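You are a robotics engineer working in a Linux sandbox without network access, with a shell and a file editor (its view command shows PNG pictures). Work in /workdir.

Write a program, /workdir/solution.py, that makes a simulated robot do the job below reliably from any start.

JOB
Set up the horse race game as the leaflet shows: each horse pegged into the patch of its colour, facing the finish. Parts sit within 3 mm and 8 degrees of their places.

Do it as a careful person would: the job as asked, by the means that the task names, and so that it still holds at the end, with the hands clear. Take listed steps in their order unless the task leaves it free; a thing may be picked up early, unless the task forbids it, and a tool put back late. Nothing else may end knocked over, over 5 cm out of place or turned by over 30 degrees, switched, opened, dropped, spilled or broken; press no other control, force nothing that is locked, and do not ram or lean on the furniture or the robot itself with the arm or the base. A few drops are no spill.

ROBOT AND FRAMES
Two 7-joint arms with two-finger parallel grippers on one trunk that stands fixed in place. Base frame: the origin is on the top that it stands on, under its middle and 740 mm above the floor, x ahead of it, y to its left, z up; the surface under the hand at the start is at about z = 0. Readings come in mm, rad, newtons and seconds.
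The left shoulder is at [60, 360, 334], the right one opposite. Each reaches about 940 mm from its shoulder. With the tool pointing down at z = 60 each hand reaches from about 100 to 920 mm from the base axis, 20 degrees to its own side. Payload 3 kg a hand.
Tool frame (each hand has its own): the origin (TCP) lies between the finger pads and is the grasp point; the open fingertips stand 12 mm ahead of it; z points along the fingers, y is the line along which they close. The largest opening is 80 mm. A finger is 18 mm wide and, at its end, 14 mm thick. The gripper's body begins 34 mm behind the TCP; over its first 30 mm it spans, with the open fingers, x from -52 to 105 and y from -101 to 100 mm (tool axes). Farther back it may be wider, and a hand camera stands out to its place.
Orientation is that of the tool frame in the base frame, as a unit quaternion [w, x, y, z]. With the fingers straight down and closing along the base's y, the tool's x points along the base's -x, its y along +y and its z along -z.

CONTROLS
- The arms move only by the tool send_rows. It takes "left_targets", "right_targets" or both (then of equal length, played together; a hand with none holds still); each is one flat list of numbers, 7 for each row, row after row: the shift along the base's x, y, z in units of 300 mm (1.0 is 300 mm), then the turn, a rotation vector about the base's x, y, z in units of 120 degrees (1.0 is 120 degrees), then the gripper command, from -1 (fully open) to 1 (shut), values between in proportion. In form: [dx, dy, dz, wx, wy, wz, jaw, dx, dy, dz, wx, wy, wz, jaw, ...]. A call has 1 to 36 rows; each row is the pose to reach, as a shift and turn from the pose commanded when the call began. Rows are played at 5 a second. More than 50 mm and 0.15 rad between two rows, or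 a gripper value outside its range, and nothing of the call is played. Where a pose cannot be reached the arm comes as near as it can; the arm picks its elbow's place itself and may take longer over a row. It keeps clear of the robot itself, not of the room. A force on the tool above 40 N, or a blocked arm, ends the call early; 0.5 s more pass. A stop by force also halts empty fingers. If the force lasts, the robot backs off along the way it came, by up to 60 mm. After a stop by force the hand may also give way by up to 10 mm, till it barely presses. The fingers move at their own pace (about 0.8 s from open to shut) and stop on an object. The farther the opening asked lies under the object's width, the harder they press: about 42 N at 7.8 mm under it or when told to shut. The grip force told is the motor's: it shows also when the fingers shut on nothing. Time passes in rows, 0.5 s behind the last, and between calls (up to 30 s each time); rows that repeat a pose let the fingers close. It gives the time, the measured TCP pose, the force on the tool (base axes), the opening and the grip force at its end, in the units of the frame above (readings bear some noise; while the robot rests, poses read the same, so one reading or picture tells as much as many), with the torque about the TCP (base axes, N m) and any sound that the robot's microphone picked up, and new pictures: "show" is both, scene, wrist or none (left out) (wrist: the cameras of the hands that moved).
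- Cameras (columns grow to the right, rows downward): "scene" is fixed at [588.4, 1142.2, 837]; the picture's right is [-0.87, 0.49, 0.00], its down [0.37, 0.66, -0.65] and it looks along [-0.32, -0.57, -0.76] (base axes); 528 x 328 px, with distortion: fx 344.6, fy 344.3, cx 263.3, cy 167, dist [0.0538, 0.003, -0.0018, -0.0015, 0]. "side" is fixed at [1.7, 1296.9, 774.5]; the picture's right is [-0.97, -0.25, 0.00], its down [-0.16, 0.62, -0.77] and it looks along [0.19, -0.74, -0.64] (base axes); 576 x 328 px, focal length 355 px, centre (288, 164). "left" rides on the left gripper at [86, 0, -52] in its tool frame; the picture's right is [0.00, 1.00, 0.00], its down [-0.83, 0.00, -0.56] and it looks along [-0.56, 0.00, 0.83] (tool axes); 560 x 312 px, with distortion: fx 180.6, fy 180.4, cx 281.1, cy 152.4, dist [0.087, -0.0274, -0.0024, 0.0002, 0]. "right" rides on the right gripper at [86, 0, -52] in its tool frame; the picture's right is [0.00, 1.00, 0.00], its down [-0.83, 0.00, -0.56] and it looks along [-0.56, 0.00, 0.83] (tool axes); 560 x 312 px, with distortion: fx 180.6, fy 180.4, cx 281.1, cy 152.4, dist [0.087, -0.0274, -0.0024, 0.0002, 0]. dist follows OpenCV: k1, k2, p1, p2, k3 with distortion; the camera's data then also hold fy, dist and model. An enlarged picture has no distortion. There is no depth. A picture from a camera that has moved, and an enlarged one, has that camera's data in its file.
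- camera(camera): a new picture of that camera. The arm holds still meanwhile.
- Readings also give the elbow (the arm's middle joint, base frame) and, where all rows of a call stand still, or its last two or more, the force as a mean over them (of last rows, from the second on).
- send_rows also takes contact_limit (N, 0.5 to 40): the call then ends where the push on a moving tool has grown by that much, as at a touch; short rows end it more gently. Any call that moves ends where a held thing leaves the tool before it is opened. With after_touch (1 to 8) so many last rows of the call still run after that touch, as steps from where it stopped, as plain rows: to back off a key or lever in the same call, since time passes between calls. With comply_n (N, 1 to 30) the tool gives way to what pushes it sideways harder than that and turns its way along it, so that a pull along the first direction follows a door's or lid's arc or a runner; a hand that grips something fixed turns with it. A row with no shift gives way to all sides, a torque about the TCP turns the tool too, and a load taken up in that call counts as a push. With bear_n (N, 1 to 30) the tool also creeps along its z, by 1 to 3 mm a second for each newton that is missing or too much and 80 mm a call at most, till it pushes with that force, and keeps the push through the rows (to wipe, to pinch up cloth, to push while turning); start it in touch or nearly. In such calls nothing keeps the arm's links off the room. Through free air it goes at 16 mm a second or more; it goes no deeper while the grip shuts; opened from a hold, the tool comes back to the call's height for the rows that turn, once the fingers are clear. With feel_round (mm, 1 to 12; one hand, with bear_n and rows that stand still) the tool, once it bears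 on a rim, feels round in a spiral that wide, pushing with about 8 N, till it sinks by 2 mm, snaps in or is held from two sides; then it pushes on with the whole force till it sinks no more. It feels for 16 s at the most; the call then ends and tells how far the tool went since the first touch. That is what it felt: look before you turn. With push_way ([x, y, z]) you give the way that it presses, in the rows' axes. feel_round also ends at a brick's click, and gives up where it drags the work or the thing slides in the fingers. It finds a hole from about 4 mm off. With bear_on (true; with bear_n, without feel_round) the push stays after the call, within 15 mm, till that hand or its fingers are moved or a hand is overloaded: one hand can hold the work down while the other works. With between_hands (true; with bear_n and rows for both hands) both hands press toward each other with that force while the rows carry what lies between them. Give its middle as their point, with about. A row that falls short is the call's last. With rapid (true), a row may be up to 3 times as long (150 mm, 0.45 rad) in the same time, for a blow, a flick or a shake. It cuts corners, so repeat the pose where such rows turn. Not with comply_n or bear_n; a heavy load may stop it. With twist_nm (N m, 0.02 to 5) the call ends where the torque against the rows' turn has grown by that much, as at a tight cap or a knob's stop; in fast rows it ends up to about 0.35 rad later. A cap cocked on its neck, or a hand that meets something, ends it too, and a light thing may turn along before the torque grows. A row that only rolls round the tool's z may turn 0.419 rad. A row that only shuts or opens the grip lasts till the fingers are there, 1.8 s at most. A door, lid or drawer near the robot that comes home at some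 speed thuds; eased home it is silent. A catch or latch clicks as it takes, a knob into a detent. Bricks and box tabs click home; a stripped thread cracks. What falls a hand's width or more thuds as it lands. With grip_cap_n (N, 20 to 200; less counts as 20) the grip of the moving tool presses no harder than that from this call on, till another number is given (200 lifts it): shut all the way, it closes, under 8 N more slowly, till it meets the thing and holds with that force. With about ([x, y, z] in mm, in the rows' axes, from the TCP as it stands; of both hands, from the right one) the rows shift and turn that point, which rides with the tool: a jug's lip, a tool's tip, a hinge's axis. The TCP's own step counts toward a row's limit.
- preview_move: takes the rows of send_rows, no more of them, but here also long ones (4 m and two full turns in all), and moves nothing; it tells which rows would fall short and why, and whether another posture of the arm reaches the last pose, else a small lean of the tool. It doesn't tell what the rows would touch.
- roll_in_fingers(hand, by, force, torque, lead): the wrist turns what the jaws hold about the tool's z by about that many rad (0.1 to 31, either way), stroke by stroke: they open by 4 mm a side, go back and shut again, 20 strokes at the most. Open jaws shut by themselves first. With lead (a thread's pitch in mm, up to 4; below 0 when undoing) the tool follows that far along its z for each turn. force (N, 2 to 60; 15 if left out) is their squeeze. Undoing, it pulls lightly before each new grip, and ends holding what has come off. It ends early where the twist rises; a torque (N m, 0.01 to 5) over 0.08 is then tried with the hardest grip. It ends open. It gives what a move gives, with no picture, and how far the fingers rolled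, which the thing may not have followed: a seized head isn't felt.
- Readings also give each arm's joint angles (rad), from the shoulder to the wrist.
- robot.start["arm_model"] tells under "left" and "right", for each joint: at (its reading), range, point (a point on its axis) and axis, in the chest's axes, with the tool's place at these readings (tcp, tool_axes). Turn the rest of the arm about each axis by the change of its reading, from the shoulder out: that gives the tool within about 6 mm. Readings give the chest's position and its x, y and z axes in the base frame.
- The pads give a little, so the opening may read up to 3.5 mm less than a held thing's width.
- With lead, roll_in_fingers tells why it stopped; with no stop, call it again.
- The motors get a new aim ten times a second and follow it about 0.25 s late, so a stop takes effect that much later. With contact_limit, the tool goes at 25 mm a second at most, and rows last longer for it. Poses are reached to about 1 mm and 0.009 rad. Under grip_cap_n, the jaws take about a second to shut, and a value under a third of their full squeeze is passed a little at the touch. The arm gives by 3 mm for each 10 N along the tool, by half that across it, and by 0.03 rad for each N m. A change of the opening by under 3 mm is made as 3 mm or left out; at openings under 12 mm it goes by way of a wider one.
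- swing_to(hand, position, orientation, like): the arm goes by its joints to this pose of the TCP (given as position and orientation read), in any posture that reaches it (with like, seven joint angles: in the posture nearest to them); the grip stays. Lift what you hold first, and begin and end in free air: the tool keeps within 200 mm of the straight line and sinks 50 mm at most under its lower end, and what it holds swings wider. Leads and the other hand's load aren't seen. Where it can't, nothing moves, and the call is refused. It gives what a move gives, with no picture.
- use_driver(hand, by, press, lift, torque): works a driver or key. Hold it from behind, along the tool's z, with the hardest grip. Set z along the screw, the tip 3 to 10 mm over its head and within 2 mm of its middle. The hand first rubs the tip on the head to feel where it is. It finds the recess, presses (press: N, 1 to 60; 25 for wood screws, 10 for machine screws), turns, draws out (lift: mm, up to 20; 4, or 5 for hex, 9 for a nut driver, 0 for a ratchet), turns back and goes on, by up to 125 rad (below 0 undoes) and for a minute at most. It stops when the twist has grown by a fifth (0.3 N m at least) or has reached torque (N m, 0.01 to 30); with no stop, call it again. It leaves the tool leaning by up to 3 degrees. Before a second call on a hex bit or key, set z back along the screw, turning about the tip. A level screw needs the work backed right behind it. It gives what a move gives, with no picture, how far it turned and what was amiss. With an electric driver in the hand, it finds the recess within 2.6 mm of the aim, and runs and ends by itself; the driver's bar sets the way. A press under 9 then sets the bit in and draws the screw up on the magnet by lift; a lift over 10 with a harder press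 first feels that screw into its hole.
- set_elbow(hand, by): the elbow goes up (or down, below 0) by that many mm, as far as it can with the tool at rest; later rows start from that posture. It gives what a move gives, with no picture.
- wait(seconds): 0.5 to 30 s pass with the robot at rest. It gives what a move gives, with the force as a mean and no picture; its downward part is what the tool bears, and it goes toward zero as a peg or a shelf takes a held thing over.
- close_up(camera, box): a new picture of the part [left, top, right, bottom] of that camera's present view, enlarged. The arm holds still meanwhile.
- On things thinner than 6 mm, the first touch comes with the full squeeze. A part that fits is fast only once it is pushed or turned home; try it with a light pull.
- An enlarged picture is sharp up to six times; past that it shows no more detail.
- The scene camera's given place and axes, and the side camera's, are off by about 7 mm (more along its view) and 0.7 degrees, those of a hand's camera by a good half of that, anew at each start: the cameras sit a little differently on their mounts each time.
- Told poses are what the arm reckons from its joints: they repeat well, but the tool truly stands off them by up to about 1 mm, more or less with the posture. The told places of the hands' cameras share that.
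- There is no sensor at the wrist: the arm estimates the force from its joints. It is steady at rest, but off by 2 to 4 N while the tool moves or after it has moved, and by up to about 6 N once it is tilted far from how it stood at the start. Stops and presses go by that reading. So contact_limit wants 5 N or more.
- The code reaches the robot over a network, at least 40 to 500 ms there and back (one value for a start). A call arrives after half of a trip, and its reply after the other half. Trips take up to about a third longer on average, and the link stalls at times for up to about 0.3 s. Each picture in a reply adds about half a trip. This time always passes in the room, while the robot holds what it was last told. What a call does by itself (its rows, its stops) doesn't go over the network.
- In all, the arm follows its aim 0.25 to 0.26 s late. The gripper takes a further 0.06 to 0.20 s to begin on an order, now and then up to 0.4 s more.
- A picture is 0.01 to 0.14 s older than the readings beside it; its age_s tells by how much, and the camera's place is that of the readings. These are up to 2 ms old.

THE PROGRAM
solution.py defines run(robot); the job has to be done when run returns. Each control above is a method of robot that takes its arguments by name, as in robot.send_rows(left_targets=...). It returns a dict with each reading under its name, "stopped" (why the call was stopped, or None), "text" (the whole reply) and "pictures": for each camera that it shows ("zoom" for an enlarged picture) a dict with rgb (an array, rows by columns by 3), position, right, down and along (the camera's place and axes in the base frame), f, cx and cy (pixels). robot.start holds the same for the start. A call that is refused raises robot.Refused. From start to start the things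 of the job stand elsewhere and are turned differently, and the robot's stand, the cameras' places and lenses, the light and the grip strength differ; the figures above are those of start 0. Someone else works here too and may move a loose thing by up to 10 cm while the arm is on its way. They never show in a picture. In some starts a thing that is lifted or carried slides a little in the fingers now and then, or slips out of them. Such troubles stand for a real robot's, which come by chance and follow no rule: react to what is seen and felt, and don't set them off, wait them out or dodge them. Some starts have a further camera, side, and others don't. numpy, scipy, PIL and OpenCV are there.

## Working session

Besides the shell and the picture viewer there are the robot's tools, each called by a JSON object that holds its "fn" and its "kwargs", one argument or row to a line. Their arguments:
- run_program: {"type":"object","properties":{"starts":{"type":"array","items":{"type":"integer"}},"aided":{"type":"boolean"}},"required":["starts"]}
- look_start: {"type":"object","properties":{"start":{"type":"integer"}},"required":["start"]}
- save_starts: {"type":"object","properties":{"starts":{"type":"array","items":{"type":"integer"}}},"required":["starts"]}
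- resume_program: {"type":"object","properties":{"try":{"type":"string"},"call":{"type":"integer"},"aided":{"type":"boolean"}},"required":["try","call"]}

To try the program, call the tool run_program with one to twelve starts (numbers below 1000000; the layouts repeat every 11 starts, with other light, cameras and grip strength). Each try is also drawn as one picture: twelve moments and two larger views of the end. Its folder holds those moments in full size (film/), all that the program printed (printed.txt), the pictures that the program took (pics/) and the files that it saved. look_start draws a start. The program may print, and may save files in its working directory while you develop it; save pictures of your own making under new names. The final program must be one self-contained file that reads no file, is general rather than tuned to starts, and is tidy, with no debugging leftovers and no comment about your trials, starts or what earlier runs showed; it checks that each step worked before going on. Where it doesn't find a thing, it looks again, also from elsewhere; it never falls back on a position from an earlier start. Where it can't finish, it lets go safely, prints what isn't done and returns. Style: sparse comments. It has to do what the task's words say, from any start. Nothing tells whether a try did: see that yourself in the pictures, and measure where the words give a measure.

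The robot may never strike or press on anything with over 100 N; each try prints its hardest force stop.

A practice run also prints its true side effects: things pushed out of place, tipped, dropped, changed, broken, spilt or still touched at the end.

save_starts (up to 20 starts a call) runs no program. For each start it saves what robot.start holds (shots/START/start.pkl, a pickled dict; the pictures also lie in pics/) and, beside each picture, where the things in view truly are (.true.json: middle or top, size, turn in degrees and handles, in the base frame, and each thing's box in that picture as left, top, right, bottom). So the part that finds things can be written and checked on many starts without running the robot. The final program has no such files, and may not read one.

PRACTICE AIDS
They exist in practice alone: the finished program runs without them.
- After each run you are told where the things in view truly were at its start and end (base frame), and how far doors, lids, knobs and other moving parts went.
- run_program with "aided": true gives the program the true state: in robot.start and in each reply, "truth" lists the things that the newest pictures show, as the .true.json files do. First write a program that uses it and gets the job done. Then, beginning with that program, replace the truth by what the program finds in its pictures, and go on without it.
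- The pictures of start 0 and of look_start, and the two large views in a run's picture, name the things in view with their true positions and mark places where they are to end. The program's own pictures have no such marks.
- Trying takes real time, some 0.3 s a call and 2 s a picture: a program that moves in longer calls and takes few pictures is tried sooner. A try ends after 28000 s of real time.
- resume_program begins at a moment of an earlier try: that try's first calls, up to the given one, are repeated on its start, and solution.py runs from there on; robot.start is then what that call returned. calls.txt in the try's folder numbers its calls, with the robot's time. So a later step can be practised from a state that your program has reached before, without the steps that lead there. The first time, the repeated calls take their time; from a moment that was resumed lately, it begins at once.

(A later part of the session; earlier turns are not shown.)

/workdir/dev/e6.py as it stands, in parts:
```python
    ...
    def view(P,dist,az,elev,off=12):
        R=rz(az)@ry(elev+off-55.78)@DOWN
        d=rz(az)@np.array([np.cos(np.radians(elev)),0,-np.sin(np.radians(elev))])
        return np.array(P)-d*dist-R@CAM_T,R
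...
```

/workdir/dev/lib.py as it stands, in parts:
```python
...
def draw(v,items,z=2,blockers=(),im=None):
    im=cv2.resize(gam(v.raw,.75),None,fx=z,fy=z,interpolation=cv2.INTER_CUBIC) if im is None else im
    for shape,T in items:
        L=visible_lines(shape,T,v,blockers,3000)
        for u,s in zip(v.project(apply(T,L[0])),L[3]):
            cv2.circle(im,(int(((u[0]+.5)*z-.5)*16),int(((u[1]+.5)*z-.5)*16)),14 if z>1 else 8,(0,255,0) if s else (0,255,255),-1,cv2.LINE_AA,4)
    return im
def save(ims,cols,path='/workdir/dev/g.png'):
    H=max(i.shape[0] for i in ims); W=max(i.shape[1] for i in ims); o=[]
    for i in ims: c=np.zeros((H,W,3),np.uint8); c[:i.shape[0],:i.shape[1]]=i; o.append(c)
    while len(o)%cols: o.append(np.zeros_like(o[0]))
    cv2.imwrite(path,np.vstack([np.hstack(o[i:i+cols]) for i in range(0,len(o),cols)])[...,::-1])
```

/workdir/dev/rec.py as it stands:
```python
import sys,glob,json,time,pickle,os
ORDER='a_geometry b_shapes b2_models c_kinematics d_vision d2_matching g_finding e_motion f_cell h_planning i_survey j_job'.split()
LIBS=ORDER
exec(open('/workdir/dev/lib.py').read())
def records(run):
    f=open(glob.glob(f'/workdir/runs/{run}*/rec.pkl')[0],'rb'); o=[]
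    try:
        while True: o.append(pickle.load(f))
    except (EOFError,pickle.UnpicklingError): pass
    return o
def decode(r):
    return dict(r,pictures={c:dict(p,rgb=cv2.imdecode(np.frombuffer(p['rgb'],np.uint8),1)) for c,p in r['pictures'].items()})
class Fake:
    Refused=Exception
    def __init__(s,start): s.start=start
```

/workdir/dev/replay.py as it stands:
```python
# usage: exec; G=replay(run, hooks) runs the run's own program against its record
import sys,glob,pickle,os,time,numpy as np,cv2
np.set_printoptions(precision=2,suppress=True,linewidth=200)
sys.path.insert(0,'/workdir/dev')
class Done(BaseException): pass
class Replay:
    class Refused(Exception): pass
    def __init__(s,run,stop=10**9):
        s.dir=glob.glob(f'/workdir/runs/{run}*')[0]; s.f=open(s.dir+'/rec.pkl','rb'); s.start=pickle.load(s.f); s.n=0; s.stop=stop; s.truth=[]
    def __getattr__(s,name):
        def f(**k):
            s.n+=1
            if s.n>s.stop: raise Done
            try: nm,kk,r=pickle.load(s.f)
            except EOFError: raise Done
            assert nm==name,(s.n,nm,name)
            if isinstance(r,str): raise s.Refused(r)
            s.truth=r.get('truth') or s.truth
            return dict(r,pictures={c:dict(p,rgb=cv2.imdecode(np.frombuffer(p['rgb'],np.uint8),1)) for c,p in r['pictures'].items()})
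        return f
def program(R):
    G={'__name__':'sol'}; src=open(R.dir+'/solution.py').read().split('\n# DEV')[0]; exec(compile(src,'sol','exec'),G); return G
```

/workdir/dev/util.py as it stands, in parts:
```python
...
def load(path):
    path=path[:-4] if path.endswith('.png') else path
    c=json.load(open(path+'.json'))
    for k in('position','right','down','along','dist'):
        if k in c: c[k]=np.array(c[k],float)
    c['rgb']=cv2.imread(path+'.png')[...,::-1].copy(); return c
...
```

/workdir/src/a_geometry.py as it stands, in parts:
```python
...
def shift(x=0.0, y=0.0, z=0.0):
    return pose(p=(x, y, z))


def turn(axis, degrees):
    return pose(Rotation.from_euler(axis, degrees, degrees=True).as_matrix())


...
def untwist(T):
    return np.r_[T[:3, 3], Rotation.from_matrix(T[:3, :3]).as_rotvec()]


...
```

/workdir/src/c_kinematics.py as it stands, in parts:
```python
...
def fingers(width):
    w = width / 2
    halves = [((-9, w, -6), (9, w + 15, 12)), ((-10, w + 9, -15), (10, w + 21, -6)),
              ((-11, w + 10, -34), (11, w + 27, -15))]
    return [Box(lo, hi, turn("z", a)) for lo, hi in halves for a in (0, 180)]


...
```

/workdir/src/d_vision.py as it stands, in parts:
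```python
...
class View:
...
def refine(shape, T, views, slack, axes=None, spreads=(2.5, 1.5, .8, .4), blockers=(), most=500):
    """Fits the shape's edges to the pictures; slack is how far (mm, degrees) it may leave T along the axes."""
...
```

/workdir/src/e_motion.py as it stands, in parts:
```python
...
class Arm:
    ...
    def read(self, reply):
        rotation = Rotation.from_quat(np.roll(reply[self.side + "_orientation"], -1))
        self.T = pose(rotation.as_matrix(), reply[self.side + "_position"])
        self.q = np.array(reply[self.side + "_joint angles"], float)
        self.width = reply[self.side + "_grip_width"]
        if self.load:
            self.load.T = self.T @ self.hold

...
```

```bash
cd /workdir; cut -c1-430 $(ls -d runs/* | tail -1)/log.txt | sed 's/left hand//; s/the force on the tool changed/F chg/'
```

```text
plain20 0 0 0 -> [-0.3  0.5  1. ] [-0.   0.  -0.1] t 2.3 F [ 0.6 -1.3  1.1] stopped in row 7 (): F chg by as much as was asked; the commanded pose now lies on the row's line, as far along as the tool got
plain20 0.7 0 0 -> [0.5 0.7 0.8] [-0.3  0.1 -0.1] t 2.3 F [-1.1  0.8  7.5] stopped in row 7 (): F chg by as much as was asked; the commanded pose now lies on the row's line, as far along as the tool got
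       t: 243.5 | left_position: [238.8, 98.0, 43.9] | left_orientation: [-0.097, 0.675, 0.726, 0.091] | left_force: [-1.1, 0.8, 7.5] | left_ft_torque: [-0.04, 0.13, -0.25] | left_grip_width: 10.0 | left_finger_force: 43.8 | left_joint angles: [1.038, 0.176, -0.054, 2.794, -0.304, 0.421, -0.222] | left_elbow: [132.8, 245.0, 631.0] | right_position: [353.6, -653.3, 400.9] | right_orientation: [0.0, -0.007, 1.0, 0.0] | right_for
plain20 -1.2 0 0 -> [-0.4  0.5  9.8] [-0.   0.2  0. ] t 1.8 F [-0.3 -0.6 -0.2] stopped in row 5 (): F chg by as much as was asked; the commanded pose now lies on the row's line, as far along as the tool got
plain20 0 1.2 0 -> [0.1 1.  0.4] [0.4 0.1 0.2] t 2.4 F [ 0.4 -1.5 -1.2] stopped in row 7 (): F chg by as much as was asked; the commanded pose now lies on the row's line, as far along as the tool got
plain20 0 -1.8 0 -> [ 0.  -2.3 10.1] [ 0.  -0.2  0.1] t 1.6 F [ 0.2 -1.8 -0.8] stopped in row 5 (): F chg by as much as was asked; the commanded pose now lies on the row's line, as far along as the tool got
plain20 2 1 0 -> [0.8 0.4 9.5] [-0.  -0.1 -0.1] t 1.8 F [-0.7 -1.   0. ] stopped in row 5 (): F chg by as much as was asked; the commanded pose now lies on the row's line, as far along as the tool got
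plain20 0.5 0 3 -> [ 0.8 -0.6 10.3] [-0.1 -0.   3.1] t 1.7 F [ 0.9 -1.  -0.8] stopped in row 5 (): F chg by as much as was asked; the commanded pose now lies on the row's line, as far along as the tool got
comply 0 0 0 -> [-0.4  0.2  9.6] [-0.   0.  -0.1] t 1.7 F [ 1.  -2.1 -0.3] stopped in row 6 (): F chg by as much as was asked; the commanded pose now lies on the row's line, as far along as the tool got
comply 0.7 0 0 -> [0.6 0.7 8.8] [-0.   0.  -0.1] t 1.7 F [-0.3 -1.8 -0.3] stopped in row 5 (): F chg by as much as was asked; the commanded pose now lies on the row's line, as far along as the tool got
       t: 270.5 | left_position: [238.9, 98.0, 51.9] | left_orientation: [-0.098, 0.675, 0.726, 0.093] | left_force: [-0.3, -1.8, -0.3] | left_ft_torque: [0.22, 0.01, -0.19] | left_grip_width: 10.0 | left_finger_force: 43.6 | left_joint angles: [0.995, 0.147, -0.01, 2.798, -0.309, 0.452, -0.218] | left_elbow: [129.9, 254.1, 634.9] | right_position: [353.6, -653.3, 401.0] | right_orientation: [0.0, -0.007, 1.0, 0.0] | right_for
comply -1.2 0 0 -> [-1.4  0.1 10. ] [ 0.1  0.1 -0.1] t 1.7 F [ 0.4 -0.9  1. ] stopped in row 5 (): F chg by as much as was asked; the commanded pose now lies on the row's line, as far along as the tool got
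comply 0 1.2 0 -> [0.  1.2 0. ] [-0.   0.1  0.8] t 2.5 F [-0.1 -1.9  1.1] stopped in row 7 (): F chg by as much as was asked; the commanded pose now lies on the row's line, as far along as the tool got
comply 0 -1.8 0 -> [ 0.1 -1.7 10. ] [-0.1  0.1 -0.1] t 1.7 F [ 0.1 -2.4 -0.3] stopped in row 5 (): F chg by as much as was asked; the commanded pose now lies on the row's line, as far along as the tool got
comply 2 1 0 -> [1.9 1.6 9.9] [ 0.1  0.1 -0.1] t 1.5 F [ 0.5 -1.   0.2] stopped in row 4 (): F chg by as much as was asked; the commanded pose now lies on the row's line, as far along as the tool got
comply 0.5 0 3 -> [ 0.3 -0.6 10.1] [ 0.2 -0.2  3.1] t 1.8 F [ 0.1 -1.3 -0.4] stopped in row 6 (): F chg by as much as was asked; the commanded pose now lies on the row's line, as far along as the tool got
   first [0.1 0.5 9. ]
feel 0 0 0 -> [ 0.1  0.3 -0.2] [0.2 0.1 0. ] t 4.3 F [ 1.  -2.2 -0.1] stopped in row 2 (): it sank and bears again, or is held from two sides; the commanded pose is now the measured one
       t: 296.4 | left_position: [238.4, 97.6, 42.9] | left_orientation: [-0.1, 0.674, 0.726, 0.094] | left_force: [1.0, -2.2, -0.1] | left_mean force: [0.11, -0.01, 4.7] | left_ft_torque: [0.24, 0.17, -0.24] | left_grip_width: 10.0 | left_finger_force: 44.3 | left_joint angles: [0.962, 0.182, 0.016, 2.787, -0.335, 0.433, -0.194] | left_elbow: [138.0, 246.0, 630.1] | right_position: [353.6, -653.3, 400.9] | right_orientation: 
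   first [ 1.1 -0.2  9.5]
feel 0.7 0 0 -> [-0.4  1.  -0.3] [ 0.1  0.1 -0.3] t 7.1 F [-0.1 -1.3 -0.1] stopped in row 2 (): it sank and bears again, or is held from two sides; the commanded pose is now the measured one
       t: 305.5 | left_position: [237.9, 98.3, 42.8] | left_orientation: [-0.099, 0.676, 0.724, 0.093] | left_force: [-0.1, -1.3, -0.1] | left_mean force: [-1.23, -0.16, 6.56] | left_ft_torque: [0.19, 0.02, -0.12] | left_grip_width: 10.0 | left_finger_force: 44.1 | left_joint angles: [0.951, 0.18, 0.026, 2.793, -0.347, 0.428, -0.192] | left_elbow: [137.8, 247.1, 630.1] | right_position: [353.6, -653.3, 401.0] | right_orientati
   first [-0.5  0.   9.1]
feel -1.2 0 0 -> [-0.2  0.9 -0.4] [0. 0. 0.] t 5.3 F [ 0.3 -1.5 -0.1] stopped in row 2 (): it sank and bears again, or is held from two sides; the commanded pose is now the measured one
       t: 312.8 | left_position: [238.1, 98.2, 42.7] | left_orientation: [-0.098, 0.674, 0.726, 0.093] | left_force: [0.3, -1.5, -0.1] | left_mean force: [0.09, -0.11, 6.01] | left_ft_torque: [0.12, 0.14, -0.04] | left_grip_width: 10.0 | left_finger_force: 43.7 | left_joint angles: [0.941, 0.182, 0.035, 2.793, -0.351, 0.426, -0.183] | left_elbow: [139.0, 247.1, 630.1] | right_position: [353.6, -653.3, 401.0] | right_orientatio
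   first [ 0.   1.  -0.1]
feel 0 1.2 0 -> [ 0.6  1.3 -0.4] [-0.   0.6 -0.5] t 7.4 F [ 0.5 -2.5 -1.7] stopped in row 2 (): it sank and bears again, or is held from two sides; the commanded pose is now the measured one
       t: 322.3 | left_position: [238.9, 98.6, 42.7] | left_orientation: [-0.101, 0.678, 0.723, 0.09] | left_force: [0.5, -2.5, -1.7] | left_mean force: [-0.71, -1.5, 7.46] | left_ft_torque: [0.54, 0.04, 0.09] | left_grip_width: 10.0 | left_finger_force: 44.5 | left_joint angles: [0.92, 0.182, 0.051, 2.791, -0.344, 0.429, -0.206] | left_elbow: [140.0, 248.1, 630.0] | right_position: [353.6, -653.3, 401.0] | right_orientation: 
   first [-0.3 -1.6  9.5]
feel 0 -1.8 0 -> [-0.1  1.1 -0.4] [ 0.2 -0.1 -0.7] t 6.9 F [ 0.5 -1.  -1.6] stopped in row 2 (): it sank and bears again, or is held from two sides; the commanded pose is now the measured one
       t: 331.2 | left_position: [238.2, 98.4, 42.7] | left_orientation: [-0.098, 0.678, 0.722, 0.095] | left_force: [0.5, -1.0, -1.6] | left_mean force: [-0.29, -0.92, 6.48] | left_ft_torque: [0.04, -0.11, -0.07] | left_grip_width: 10.0 | left_finger_force: 44.1 | left_joint angles: [0.918, 0.183, 0.054, 2.791, -0.372, 0.429, -0.178] | left_elbow: [140.2, 247.0, 630.0] | right_position: [353.5, -653.3, 401.0] | right_orientat
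   first [2.2 0.8 9.1]
feel 2 1 0 -> [-0.2  0.3 -0.9] [-0.2  0.3 -0.2] t 6.8 F [ 0.4 -1.6  2.3] stopped in row 2 (): it sank and bears again, or is held from two sides; the commanded pose is now the measured one
       t: 340.0 | left_position: [238.1, 97.6, 42.2] | left_orientation: [-0.099, 0.676, 0.725, 0.09] | left_force: [0.4, -1.6, 2.3] | left_mean force: [-0.29, -0.99, 6.25] | left_ft_torque: [0.14, 0.05, -0.06] | left_grip_width: 10.0 | left_finger_force: 44.5 | left_joint angles: [0.901, 0.185, 0.07, 2.789, -0.358, 0.428, -0.187] | left_elbow: [141.8, 248.1, 629.9] | right_position: [353.6, -653.3, 401.0] | right_orientation:
   first [0.1 0.3 2. ]
feel 0.5 0 3 -> [-1.   0.4  0.6] [-0.4 -0.8  1.4] t 6.8 F [-0.7 -1.1 -0.4] stopped in row 2 (): it sank and bears again, or is held from two sides; the commanded pose is now the measured one
       t: 348.9 | left_position: [237.3, 97.7, 43.7] | left_orientation: [-0.092, 0.665, 0.735, 0.094] | left_force: [-0.7, -1.1, -0.4] | left_mean force: [-0.99, -0.16, 7.33] | left_ft_torque: [0.18, 0.07, -0.31] | left_grip_width: 10.0 | left_finger_force: 43.4 | left_joint angles: [0.901, 0.176, 0.07, 2.796, -0.379, 0.422, -0.133] | left_elbow: [140.0, 249.1, 631.0] | right_position: [353.5, -653.3, 401.0] | right_orientati
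   first [0.1 0.2 8.2]
bear 0 0 0 -> [-0.1 -0.2 -0.8] [-0.2  0.1  0.3] t 4.3 F [ 1.3 -1.7  8.2] None
   first [ 0.5 -0.3  8.6]
bear 0.7 0 0 -> [ 0.1 -0.2  8.3] [ 0.  -0.3 -0. ] t 4.2 F [-1.1 -0.2 10.2] None
       t: 361.5 | left_position: [238.4, 97.1, 51.4] | left_orientation: [-0.096, 0.674, 0.726, 0.095] | left_force: [-1.1, -0.2, 10.2] | left_mean force: [-0.89, -0.6, 10.18] | left_ft_torque: [0.22, 0.18, -0.08] | left_grip_width: 10.0 | left_finger_force: 43.8 | left_joint angles: [0.883, 0.15, 0.094, 2.794, -0.356, 0.456, -0.18] | left_elbow: [136.0, 255.9, 634.0] | right_position: [353.5, -653.4, 401.0] | right_orientatio
   first [-2.1 -0.1  9.5]
bear -1.2 0 0 -> [-0.9  0.8  5.2] [ 0.  -0.   0.3] t 4.2 F [ 4.2 -0.5  0.8] None
   first [-0.3  0.9  8.1]
bear 0 1.2 0 -> [-0.3  0.6 -0.9] [-0.1  0.1  0.2] t 4.3 F [-0.5  0.4 10.8] None
   first [ 0.9 -2.9 10.7]
bear 0 -1.8 0 -> [ 0.3 -2.   9. ] [ 0.3 -0.   0.2] t 4.1 F [-0.5 -1.1 11.6] None
   first [2.1 0.7 8.9]
bear 2 1 0 -> [2.3 0.6 8.9] [-0.1 -0.1  0.3] t 4.3 F [-1.4  0.3 11.4] None
   first [ 0.1 -0.2  8.9]
bear 0.5 0 3 -> [-0.1 -0.1  8.5] [-0.7 -0.5  3. ] t 4.2 F [0.2 0.7 8.6] None
```

```bash
cd /workdir; grep -n "" runs/015_start3/log.txt | sed -n '/orange horse \[-132/,+22p' | cut -c1-170; grep -h "feel\|went\|since" $(ls -d runs/* | tail -1)/printed.txt | head -3; cat > dev/r3.py <<'E'
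exec(open('/workdir/dev/replay.py').read())
from util import gam
R=Replay('015_start3',int(sys.argv[1])); G=program(R); globals().update({k:v for k,v in G.items() if k[0]!='_'})
out=[]; old=G['gauge']; init=View.__init__
def ini(s,pic,*a,**k): init(s,pic,*a,**k); s.raw=pic['rgb']
View.__init__=ini
def gauge(arm,view):
    h=arm.hold; old(arm,view); p=arm.load
    t=min([t for t in R.truth if p.name in t['name']],key=lambda t:np.linalg.norm(p.centre-t['centre']),default=None)
    out.append(dict(n=R.n,name=p.name,raw=view.raw,view={k:v for k,v in view.__dict__.items() if k in('told','T','f','principal','tool')},cast=arm.cast,mount=arm.mount,width=arm.width,before=h,after=arm.hold,truth=t,
       blockers=[(b.T,b.half) for b in G['obstructions'](arm.cell,p)]))
G['gauge']=gauge
try: G['run'](R)
except Done: pass
pickle.dump(out,open('/workdir/dev/cache/gauge015.pkl','wb'))
E
time python3 dev/r3.py 600 >/dev/null
```

```text
188: 187  287.9   64 ===  orange horse [-132.  -54.    0.]
189: 187  287.9   64  plan orange horse [498.4 294.8  24.7] 0.5 [r c0.3 tilt15 roll-0 at[-0. -0. 22.] w10+14] [r c0.2 tilt15 roll-0 at[-0. -0. 22.] w10+7]
190: 187  287.9   64   pick
191: 194  303.2   65     fit inspect horse 0.59 [ 0.8  0.8 -0.7 -0.   0.   0.1] yaw -97.0 tilt 0.0 | true [0.8 0.4 1. ] yaw -97.0 tilt 0
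192: 195  307.5   65    rows r 4 [500.1 296.1  30.3] F [ 0.5 -0.8 -0.1] w 24.2 None
193: 196  308.8   65    closed True 10.0 10
194: 198  310.1   65     fit gauge horse 0.71 [-0.1  0.4 -0.4 -0.1 -0.3 -0. ] yaw -96.8 tilt 0.4 | true [0.2 0.3 1.5] yaw -97.0 tilt 0
195: 198  310.1   65  plan orange horse [498.9 295.6  83.4] 0.2 [r c0.2 tilt15 roll-0 at[-0.  0. 22.] w11+7]
196: 198  310.1   65   place
197: 201  314.2   65     fit gauge horse 0.67 [-0.4  0.1 -1.5 -0.1 -3.7 -0.2] yaw -86.0 tilt 3.7 | true [ 0.7  0.2 -0.4] yaw -86.0 tilt 1
198: 201  314.2   65     fit aim board 0.78 [-0.9  0.5 -0.   0.1  0.1 -0.2] yaw -86.3 tilt 0.3 | true [ 1.1 -1.   1.2] yaw -86.0 tilt 0
199: 202  317.0   65    rows r 2 [270.5 165.9  59.4] F [ 0.2 -1.5  1.2] w 10.0 None
200: 203  317.0   65     fit gauge horse 0.65 [ 0.5  0.1 -0.2  0.   0.  -0.2] yaw -86.1 tilt 0.3 | true [ 1.2  0.1 -0.5] yaw -87.0 tilt 4
201: 203  317.0   66     fit aim board 0.78 [-0.8  0.4  0.   0.   0.3 -0.1] yaw -86.2 tilt 0.1 | true [ 1.  -0.9  1.2] yaw -86.0 tilt 0
202: 204  319.6   66    rows r 7 [269.9 166.5  44.3] F [-0.7 -2.1  1.2] w 10.0 stopped in row 7 (right hand): the force on the tool changed
203: 204  319.6   66    height 4.1 [-0.2  0.5  4. ]
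204: 205  321.2   66    rows r 4 [269.9 166.2  44. ] F [-0.7 -2.4  2.7] w 10.0 stopped in row 4 (right hand): the force on the tool changed
205: 205  321.2   66    height 3.9 [-0.2  0.2  3.7]
206: 206  322.6   66    rows r 1 [270.1 166.4  58.8] F [-0.5 -1.6  1.2] w 10.0 None
207: 207  322.6   66     fit gauge horse 0.67 [ 0.2  0.   0.1  0.   0.  -0.2] yaw -86.3 tilt 0.2 | true [ 0.7  0.1 -0.7] yaw -87.0 tilt 4
208: 207  322.6   66     fit aim board 0.78 [-0.8  0.2 -0.   0.   0.2 -0.1] yaw -86.2 tilt 0.1 | true [ 1.  -0.7  1.2] yaw -86.0 tilt 0
209: 208  325.2   66    rows r 7 [270.1 166.4  44.1] F [-0.3 -1.1  1.3] w 10.0 stopped in row 7 (right hand): the force on the tool changed
210: 208  325.2   66    height 3.7 [-0.2  0.1  3.7]
real	1m42.671s
user	1m40.693s
sys	0m1.623s
```

```bash
cd /workdir; cat > dev/g1.py <<'E'
exec(open('/workdir/dev/rec.py').read())
SH={'horse':HORSE,'fence':FENCE,'cup':CUP,'post':POST,'beam':BEAM}
def mk(g):
    v=g['view']; T=v['told']
    V=View(dict(rgb=g['raw'],right=T[:3,0],down=T[:3,1],along=T[:3,2],position=T[:3,3],f=v['f'],cx=v['principal'][0],cy=v['principal'][1]),g['cast'],g['mount'])
    V.raw=g['raw']; V.blockers=[b.at(V.tool) for b in PALM[:3]+fingers(g['width'])]
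    return V,SH[g['name'].split()[-1]],[Box(-h,h,T) for T,h in g['blockers']]
if __name__=='__main__':
    D=pickle.load(open('/workdir/dev/cache/gauge015.pkl','rb')); ims=[]
    for g in D:
        if g['n'] in (83,87,198,201,203,538):
            V,sh,B=mk(g); print(g['n'],V.f); ims.append(draw(V,[(sh,V.tool@g['before' if g['n']==201 else 'after'])],1.3,B))
    save(ims,2)
E
python3 dev/g1.py
```

```text
83 315.7
87 267.6
198 298.1
201 190.4
203 177.5
538 241.9
```

View /workdir/dev/g.png

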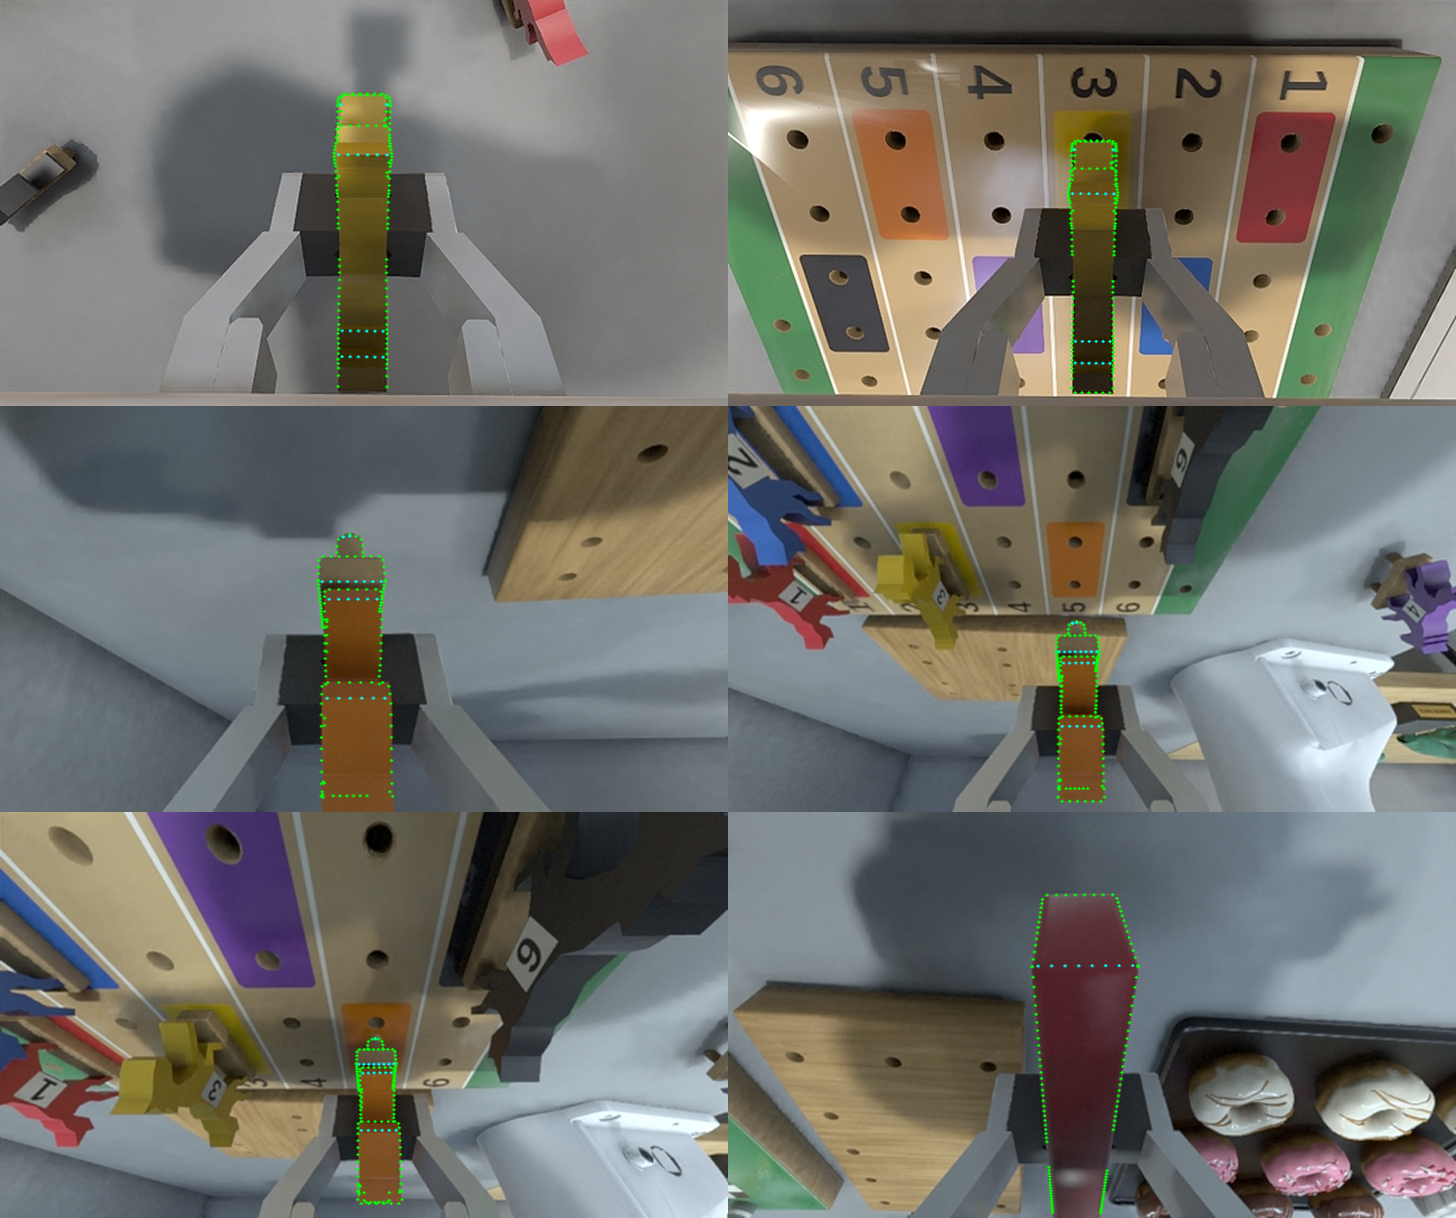

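```bash
cd /workdir; cat > dev/g2.py <<'E'
__name__='x'
exec(open('/workdir/dev/g1.py').read())
D=pickle.load(open('/workdir/dev/cache/gauge015.pkl','rb')); nom=None; last=None; k=0
for g in D:
    V,sh,B=mk(g)
    if g['name']!=last or np.abs(g['before']-prev).max()>1e-6: nom=g['before']; k=0
    last=g['name']; prev=g['after']; k+=1
    if k>3: continue
    def fit(h,slack,spreads=(2.5,1.5,.8,.4)):
        T,s=refine(sh,V.tool@h,[V],slack,V.tool,spreads,B); h=inv(V.tool)@T
        d=(h-nom)[:3,3]; return f'{d[0]:5.1f}{d[2]:5.1f}{untwist(h@inv(nom))[4]*57.3:5.1f} {s:.2f} |'
    L=(5,.6,5,.8,8,.8); F=(1,.6,1,.8,.5,.8)
    print(g['n'],g['name'][:6].ljust(6),int(V.f),fit(nom,L),fit(nom,F),fit(nom,(.4,.6,.4,.8,.2,.8)),'slid',fit(shift(z=4)@nom,F),fit(shift(z=4)@nom,L),fit(turn('y',7)@nom,F),fit(turn('y',7)@nom,L))
E
python3 dev/g2.py
```

```text
83 yellow 315  -0.0  0.4  0.2 0.77 |  -0.3  0.5 -0.0 0.77 |  -0.0  0.2 -0.0 0.77 | slid  -0.1  3.0  0.0 0.60 |  -0.6  0.5 -0.4 0.78 |   1.8  0.9  6.9 0.65 |   0.2  0.4  0.8 0.75 |
85 yellow 266  -0.4  0.8  0.3 0.80 |  -0.5  0.7  0.0 0.81 |  -0.1  0.2 -0.0 0.79 | slid  -1.2  2.2  0.2 0.75 |  -1.1  1.0 -0.3 0.81 |   1.9  0.9  6.8 0.69 |   0.0  0.8  1.4 0.77 |
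87 yellow 267   0.4  0.6  0.8 0.80 |  -0.0  0.5  0.2 0.78 |   0.1  0.2  0.0 0.78 | slid   0.3  3.2  0.2 0.62 |   0.4  0.6  0.8 0.80 |   2.1  0.8  6.9 0.71 |   1.0  0.5  2.4 0.77 |
101 blue h 267  -0.1  0.8 -0.0 0.79 |   0.0  0.7  0.0 0.79 |   0.2  0.5 -0.0 0.79 | slid  -0.5  1.4 -0.0 0.77 |  -0.1  0.9 -0.0 0.79 |   2.9 -0.7  6.6 0.56 |  -0.0  0.8  0.0 0.79 |
103 blue h 228  -0.6  1.2 -0.4 0.79 |  -0.3  1.0 -0.1 0.80 |   0.1  0.6 -0.0 0.78 | slid  -1.2  2.8  0.3 0.75 |  -0.6  1.2 -0.4 0.79 |   2.9 -0.6  6.7 0.55 |  -0.6  1.2 -0.3 0.79 |
105 blue h 223  -0.2  1.1 -0.1 0.80 |  -0.1  0.9  0.0 0.80 |   0.2  0.6  0.0 0.79 | slid  -0.9  2.5  0.3 0.75 |  -0.3  1.1 -0.1 0.80 |   2.7 -0.2  6.8 0.57 |  -0.2  1.1 -0.0 0.80 |
118 red ho 283   0.1  0.7 -0.2 0.77 |   0.3  0.7 -0.1 0.77 |   0.3  0.5 -0.0 0.77 | slid  -0.8  2.4  0.6 0.72 |  -0.3  3.1  2.8 0.75 |   2.7  0.5  6.8 0.64 |   1.2  2.1  4.4 0.75 |
123 red ho 202  -0.2  1.0 -0.3 0.78 |   0.1  0.8 -0.1 0.78 |   0.3  0.6 -0.0 0.76 | slid  -0.8  2.1  0.3 0.74 |  -0.2  1.0 -0.3 0.78 |   2.8  0.7  6.6 0.64 |  -0.1  1.0 -0.3 0.78 |
125 red ho 204  -0.1  0.8 -0.4 0.73 |   0.2  0.8 -0.1 0.73 |   0.3  0.6 -0.1 0.72 | slid  -0.8  2.1  0.3 0.70 |  -0.5  3.4  2.7 0.72 |   2.9  0.7  6.8 0.60 |  -0.3  3.3  2.8 0.72 |
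136 black  315  -0.2  0.8 -0.5 0.77 |   0.1  0.7 -0.1 0.76 |   0.2  0.4 -0.0 0.75 | slid  -1.1  2.5  0.2 0.72 |  -0.4  0.8 -0.7 0.77 |   2.5  0.9  6.8 0.63 |   1.4  0.5  2.7 0.71 |
139 black  267  -0.3  0.9 -0.4 0.74 |   0.0  0.8 -0.1 0.74 |   0.2  0.4 -0.0 0.73 | slid  -1.1  2.5  0.2 0.71 |  -0.4  0.9 -0.4 0.74 |   2.1  1.4  6.8 0.64 |   1.6  0.7  5.4 0.65 |
141 black  268   0.4  0.7  0.2 0.74 |   0.4  0.6  0.0 0.74 |   0.3  0.4 -0.0 0.72 | slid   0.2  3.7  0.1 0.59 |   0.4  0.7  0.1 0.74 |   2.3  1.3  6.9 0.64 |   1.1  0.6  1.7 0.71 |
198 orange 298  -0.2 -0.4 -0.3 0.71 |  -0.2 -0.2 -0.0 0.72 |  -0.1 -0.2  0.0 0.72 | slid   0.4  2.5  0.1 0.47 |  -0.3 -0.1  0.1 0.72 |   2.4  0.2  6.9 0.65 |  -0.2 -0.2 -0.0 0.75 |
201 orange 190  -1.5 -1.7 -4.0 0.66 |   0.2 -0.2  0.0 0.67 |   0.0 -0.1  0.0 0.67 | slid   0.1  2.2  0.1 0.52 |   0.4 -0.1  0.4 0.71 |   2.4  0.4  6.8 0.61 |   0.5 -0.1  0.4 0.71 |
203 orange 177  -0.9 -2.0 -3.9 0.65 |   0.1 -0.3  0.1 0.67 |  -0.0 -0.2  0.0 0.67 | slid   0.2  3.0  0.3 0.46 |   0.4  0.0  0.8 0.70 |   2.6  0.4  6.8 0.63 |   0.5 -0.0  0.9 0.70 |
286 purple 298  -0.6  1.2  0.3 0.75 |  -0.4  1.0  0.2 0.76 |  -0.0  0.6  0.0 0.75 | slid  -1.5  2.6  0.6 0.68 |  -0.8  2.4  2.2 0.73 |   2.9  1.2  6.9 0.61 |  -0.7  2.4  2.2 0.73 |
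289 purple 191  -0.7  1.1 -0.1 0.68 |  -0.3  0.9  0.0 0.69 |   0.0  0.6  0.0 0.67 | slid  -0.4  3.3  0.3 0.57 |  -1.2  3.0  2.5 0.65 |   3.1  0.9  6.7 0.58 |  -1.0  2.5  2.0 0.67 |
291 purple 177  -1.2  1.3 -0.0 0.63 |  -0.7  1.1  0.1 0.62 |  -0.1  0.6  0.0 0.59 | slid  -0.5  3.6  0.2 0.55 |  -1.5  3.1  2.7 0.63 |   3.0  0.9  6.8 0.52 |  -1.2  1.5  0.3 0.63 |
313 fence  177  -0.3  0.9  0.3 0.68 |  -0.2  0.8  0.2 0.68 |   0.0  0.4  0.1 0.65 | slid  -0.8  2.4 -0.1 0.61 |  -0.5  1.1  0.2 0.68 |   3.1 -3.0  6.7 0.45 |  -0.0  0.8  0.5 0.68 |
316 fence  177   2.8 -1.0  1.8 0.66 |  -0.6  0.9  0.2 0.67 |  -0.1  0.4  0.1 0.62 | slid  -1.0  1.7  0.0 0.67 |   2.2  2.5  7.6 0.70 |   4.2 -3.5  6.4 0.52 |   2.9 -1.0  1.9 0.66 |
318 fence  177  -0.6  1.0  0.6 0.75 |  -0.6  0.9  0.3 0.74 |  -0.1  0.4  0.1 0.69 | slid  -1.0  1.7  0.1 0.72 |  -0.6  1.1  0.5 0.75 |   2.5 -3.0  6.7 0.60 |  -0.5  0.9  0.8 0.75 |
332 fence  288  -0.8  1.2 -0.3 0.72 |  -0.3  0.9 -0.1 0.71 |   0.1  0.5 -0.0 0.70 | slid   0.4  4.1  0.2 0.50 |  -0.8  1.2 -0.3 0.72 |   2.4  1.6  7.2 0.48 |  -0.7  1.2 -0.1 0.71 |
334 fence  229  -0.9  1.3 -0.4 0.59 |  -0.3  0.9 -0.1 0.58 |   0.1  0.5 -0.0 0.57 | slid   0.2  4.2  0.1 0.44 |  -0.8  3.6  1.4 0.51 |   2.8  3.5  7.0 0.43 |   1.2  5.8  8.9 0.44 |
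336 fence  235  -0.7  1.3 -0.2 0.69 |  -0.3  1.0 -0.0 0.69 |   0.1  0.6  0.0 0.68 | slid   0.4  4.2  0.1 0.51 |   0.2  3.0  1.7 0.59 |   2.8  3.6  7.0 0.46 |  -1.0  3.6  1.5 0.61 |
386 fence  177  -0.0  0.3 -0.1 0.69 |   0.0  0.2 -0.1 0.69 |   0.1  0.2 -0.0 0.69 | slid   0.0  3.5  0.5 0.57 |  -0.0  0.3 -0.2 0.69 |   2.2 -2.2  6.9 0.51 |   0.0  0.3 -0.1 0.69 |
394 fence  181   0.3  0.1  0.1 0.72 |   0.2  0.1  0.1 0.72 |   0.2  0.1  0.0 0.72 | slid   0.2  3.6  0.3 0.61 |   2.1  0.0  2.4 0.67 |   2.5 -2.5  7.0 0.62 |   0.4 -0.1  0.3 0.72 |
396 fence  177   0.6  0.6  1.2 0.75 |   0.2  0.1 -0.0 0.74 |   0.2  0.1 -0.0 0.74 | slid   0.3  3.3  0.5 0.62 |   0.6  0.7  1.3 0.73 |   2.4 -2.2  6.9 0.66 |   1.2  0.5  3.0 0.72 |
473 cup    345  -1.0  0.6  0.9 0.81 |  -0.8  0.3  0.3 0.79 |  -0.4  0.0  0.1 0.76 | slid  -1.2  0.7  0.5 0.79 |  -1.0  0.6  0.9 0.81 |   2.2 -0.3  6.7 0.48 |  -1.0  0.6  0.9 0.81 |
476 cup    251  -1.3  0.6  0.7 0.73 |  -1.0  0.3  0.3 0.71 |  -0.5  0.0  0.1 0.65 | slid  -1.5  0.7  0.3 0.72 |  -1.4  0.6  0.7 0.73 |   2.7 -0.6  6.8 0.44 |  -1.3  0.6  0.7 0.73 |
478 cup    267  -1.0  0.4  0.4 0.75 |  -0.8  0.2  0.2 0.75 |  -0.4 -0.1  0.0 0.72 | slid  -1.3  0.5  0.2 0.75 |  -1.1  0.4  0.4 0.75 |   2.5 -0.6  6.7 0.47 |  -1.0  0.3  0.5 0.76 |
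489 post   319  -1.4  1.2 -0.7 0.69 |  -1.0  1.0 -0.4 0.69 |  -0.1  0.4 -0.1 0.64 | slid  -1.6  1.7 -0.0 0.68 |  -1.5  1.3 -0.5 0.69 |   6.9  0.8  6.9 0.39 |  -1.4  1.2 -0.6 0.69 |
491 post   250  -1.5  2.4  1.4 0.71 |  -0.8  1.2 -0.0 0.68 |  -0.1  0.4 -0.0 0.64 | slid  -1.3  1.8  0.3 0.69 |  -1.6  2.5  1.5 0.71 |   5.2 -0.4  6.7 0.38 |  -1.5  2.5  1.4 0.71 |
493 post   197  -1.6  2.6  1.5 0.67 |  -0.9  1.3 -0.0 0.62 |  -0.0  0.4 -0.0 0.57 | slid  -1.6  2.1  0.4 0.64 |  -1.6  2.6  1.6 0.67 |   5.5 -0.3  6.9 0.36 |  -1.6  2.6  1.6 0.67 |
508 post   307  -0.7  1.4 -0.7 0.76 |  -0.4  1.3 -0.4 0.75 |   0.2  0.6 -0.1 0.70 | slid  -1.2  2.4  0.1 0.75 |  -1.0  2.0 -0.2 0.76 |   6.2 -0.5  6.9 0.40 |  -0.7  1.4 -0.7 0.76 |
510 post   247  -1.3  2.1 -0.4 0.72 |  -0.6  1.4 -0.4 0.71 |   0.2  0.7 -0.1 0.65 | slid  -1.4  2.5  0.1 0.71 |  -1.4  2.4 -0.1 0.72 |   5.2 -0.1  6.7 0.45 |  -1.3  2.1 -0.3 0.72 |
512 post   257  -1.1  2.4  0.2 0.73 |  -0.4  1.4 -0.3 0.71 |   0.2  0.7 -0.1 0.66 | slid  -1.2  2.5  0.2 0.73 |  -1.2  2.7  0.5 0.73 |   5.7 -1.2  6.9 0.45 |  -1.1  2.3  0.1 0.73 |
538 beam   241  -0.9  1.9 -0.1 0.74 |  -0.8  1.1 -0.3 0.74 |  -0.3  0.6 -0.2 0.67 | slid  -0.7  2.9  0.3 0.72 |  -0.8  2.1  0.0 0.74 |   1.9  9.8  6.4 0.44 |  -0.8  2.7  0.3 0.73 |
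540 beam   184  -1.1 -0.8 -1.4 0.77 |  -0.7  0.4 -0.5 0.73 |  -0.3  0.3 -0.2 0.71 | slid  -0.6  1.9  0.1 0.70 |  -1.0 -0.5 -1.2 0.77 |   2.8 10.0  6.2 0.49 |  -1.0 -0.1 -1.0 0.76 |
542 beam   188  -1.2 -0.7 -1.4 0.77 |  -0.7  0.4 -0.5 0.75 |  -0.3  0.3 -0.2 0.70 | slid  -0.7  2.1  0.2 0.69 |  -1.1 -0.6 -1.3 0.76 |   2.9  9.5  6.2 0.48 |  -1.0  0.0 -0.9 0.76 |
```

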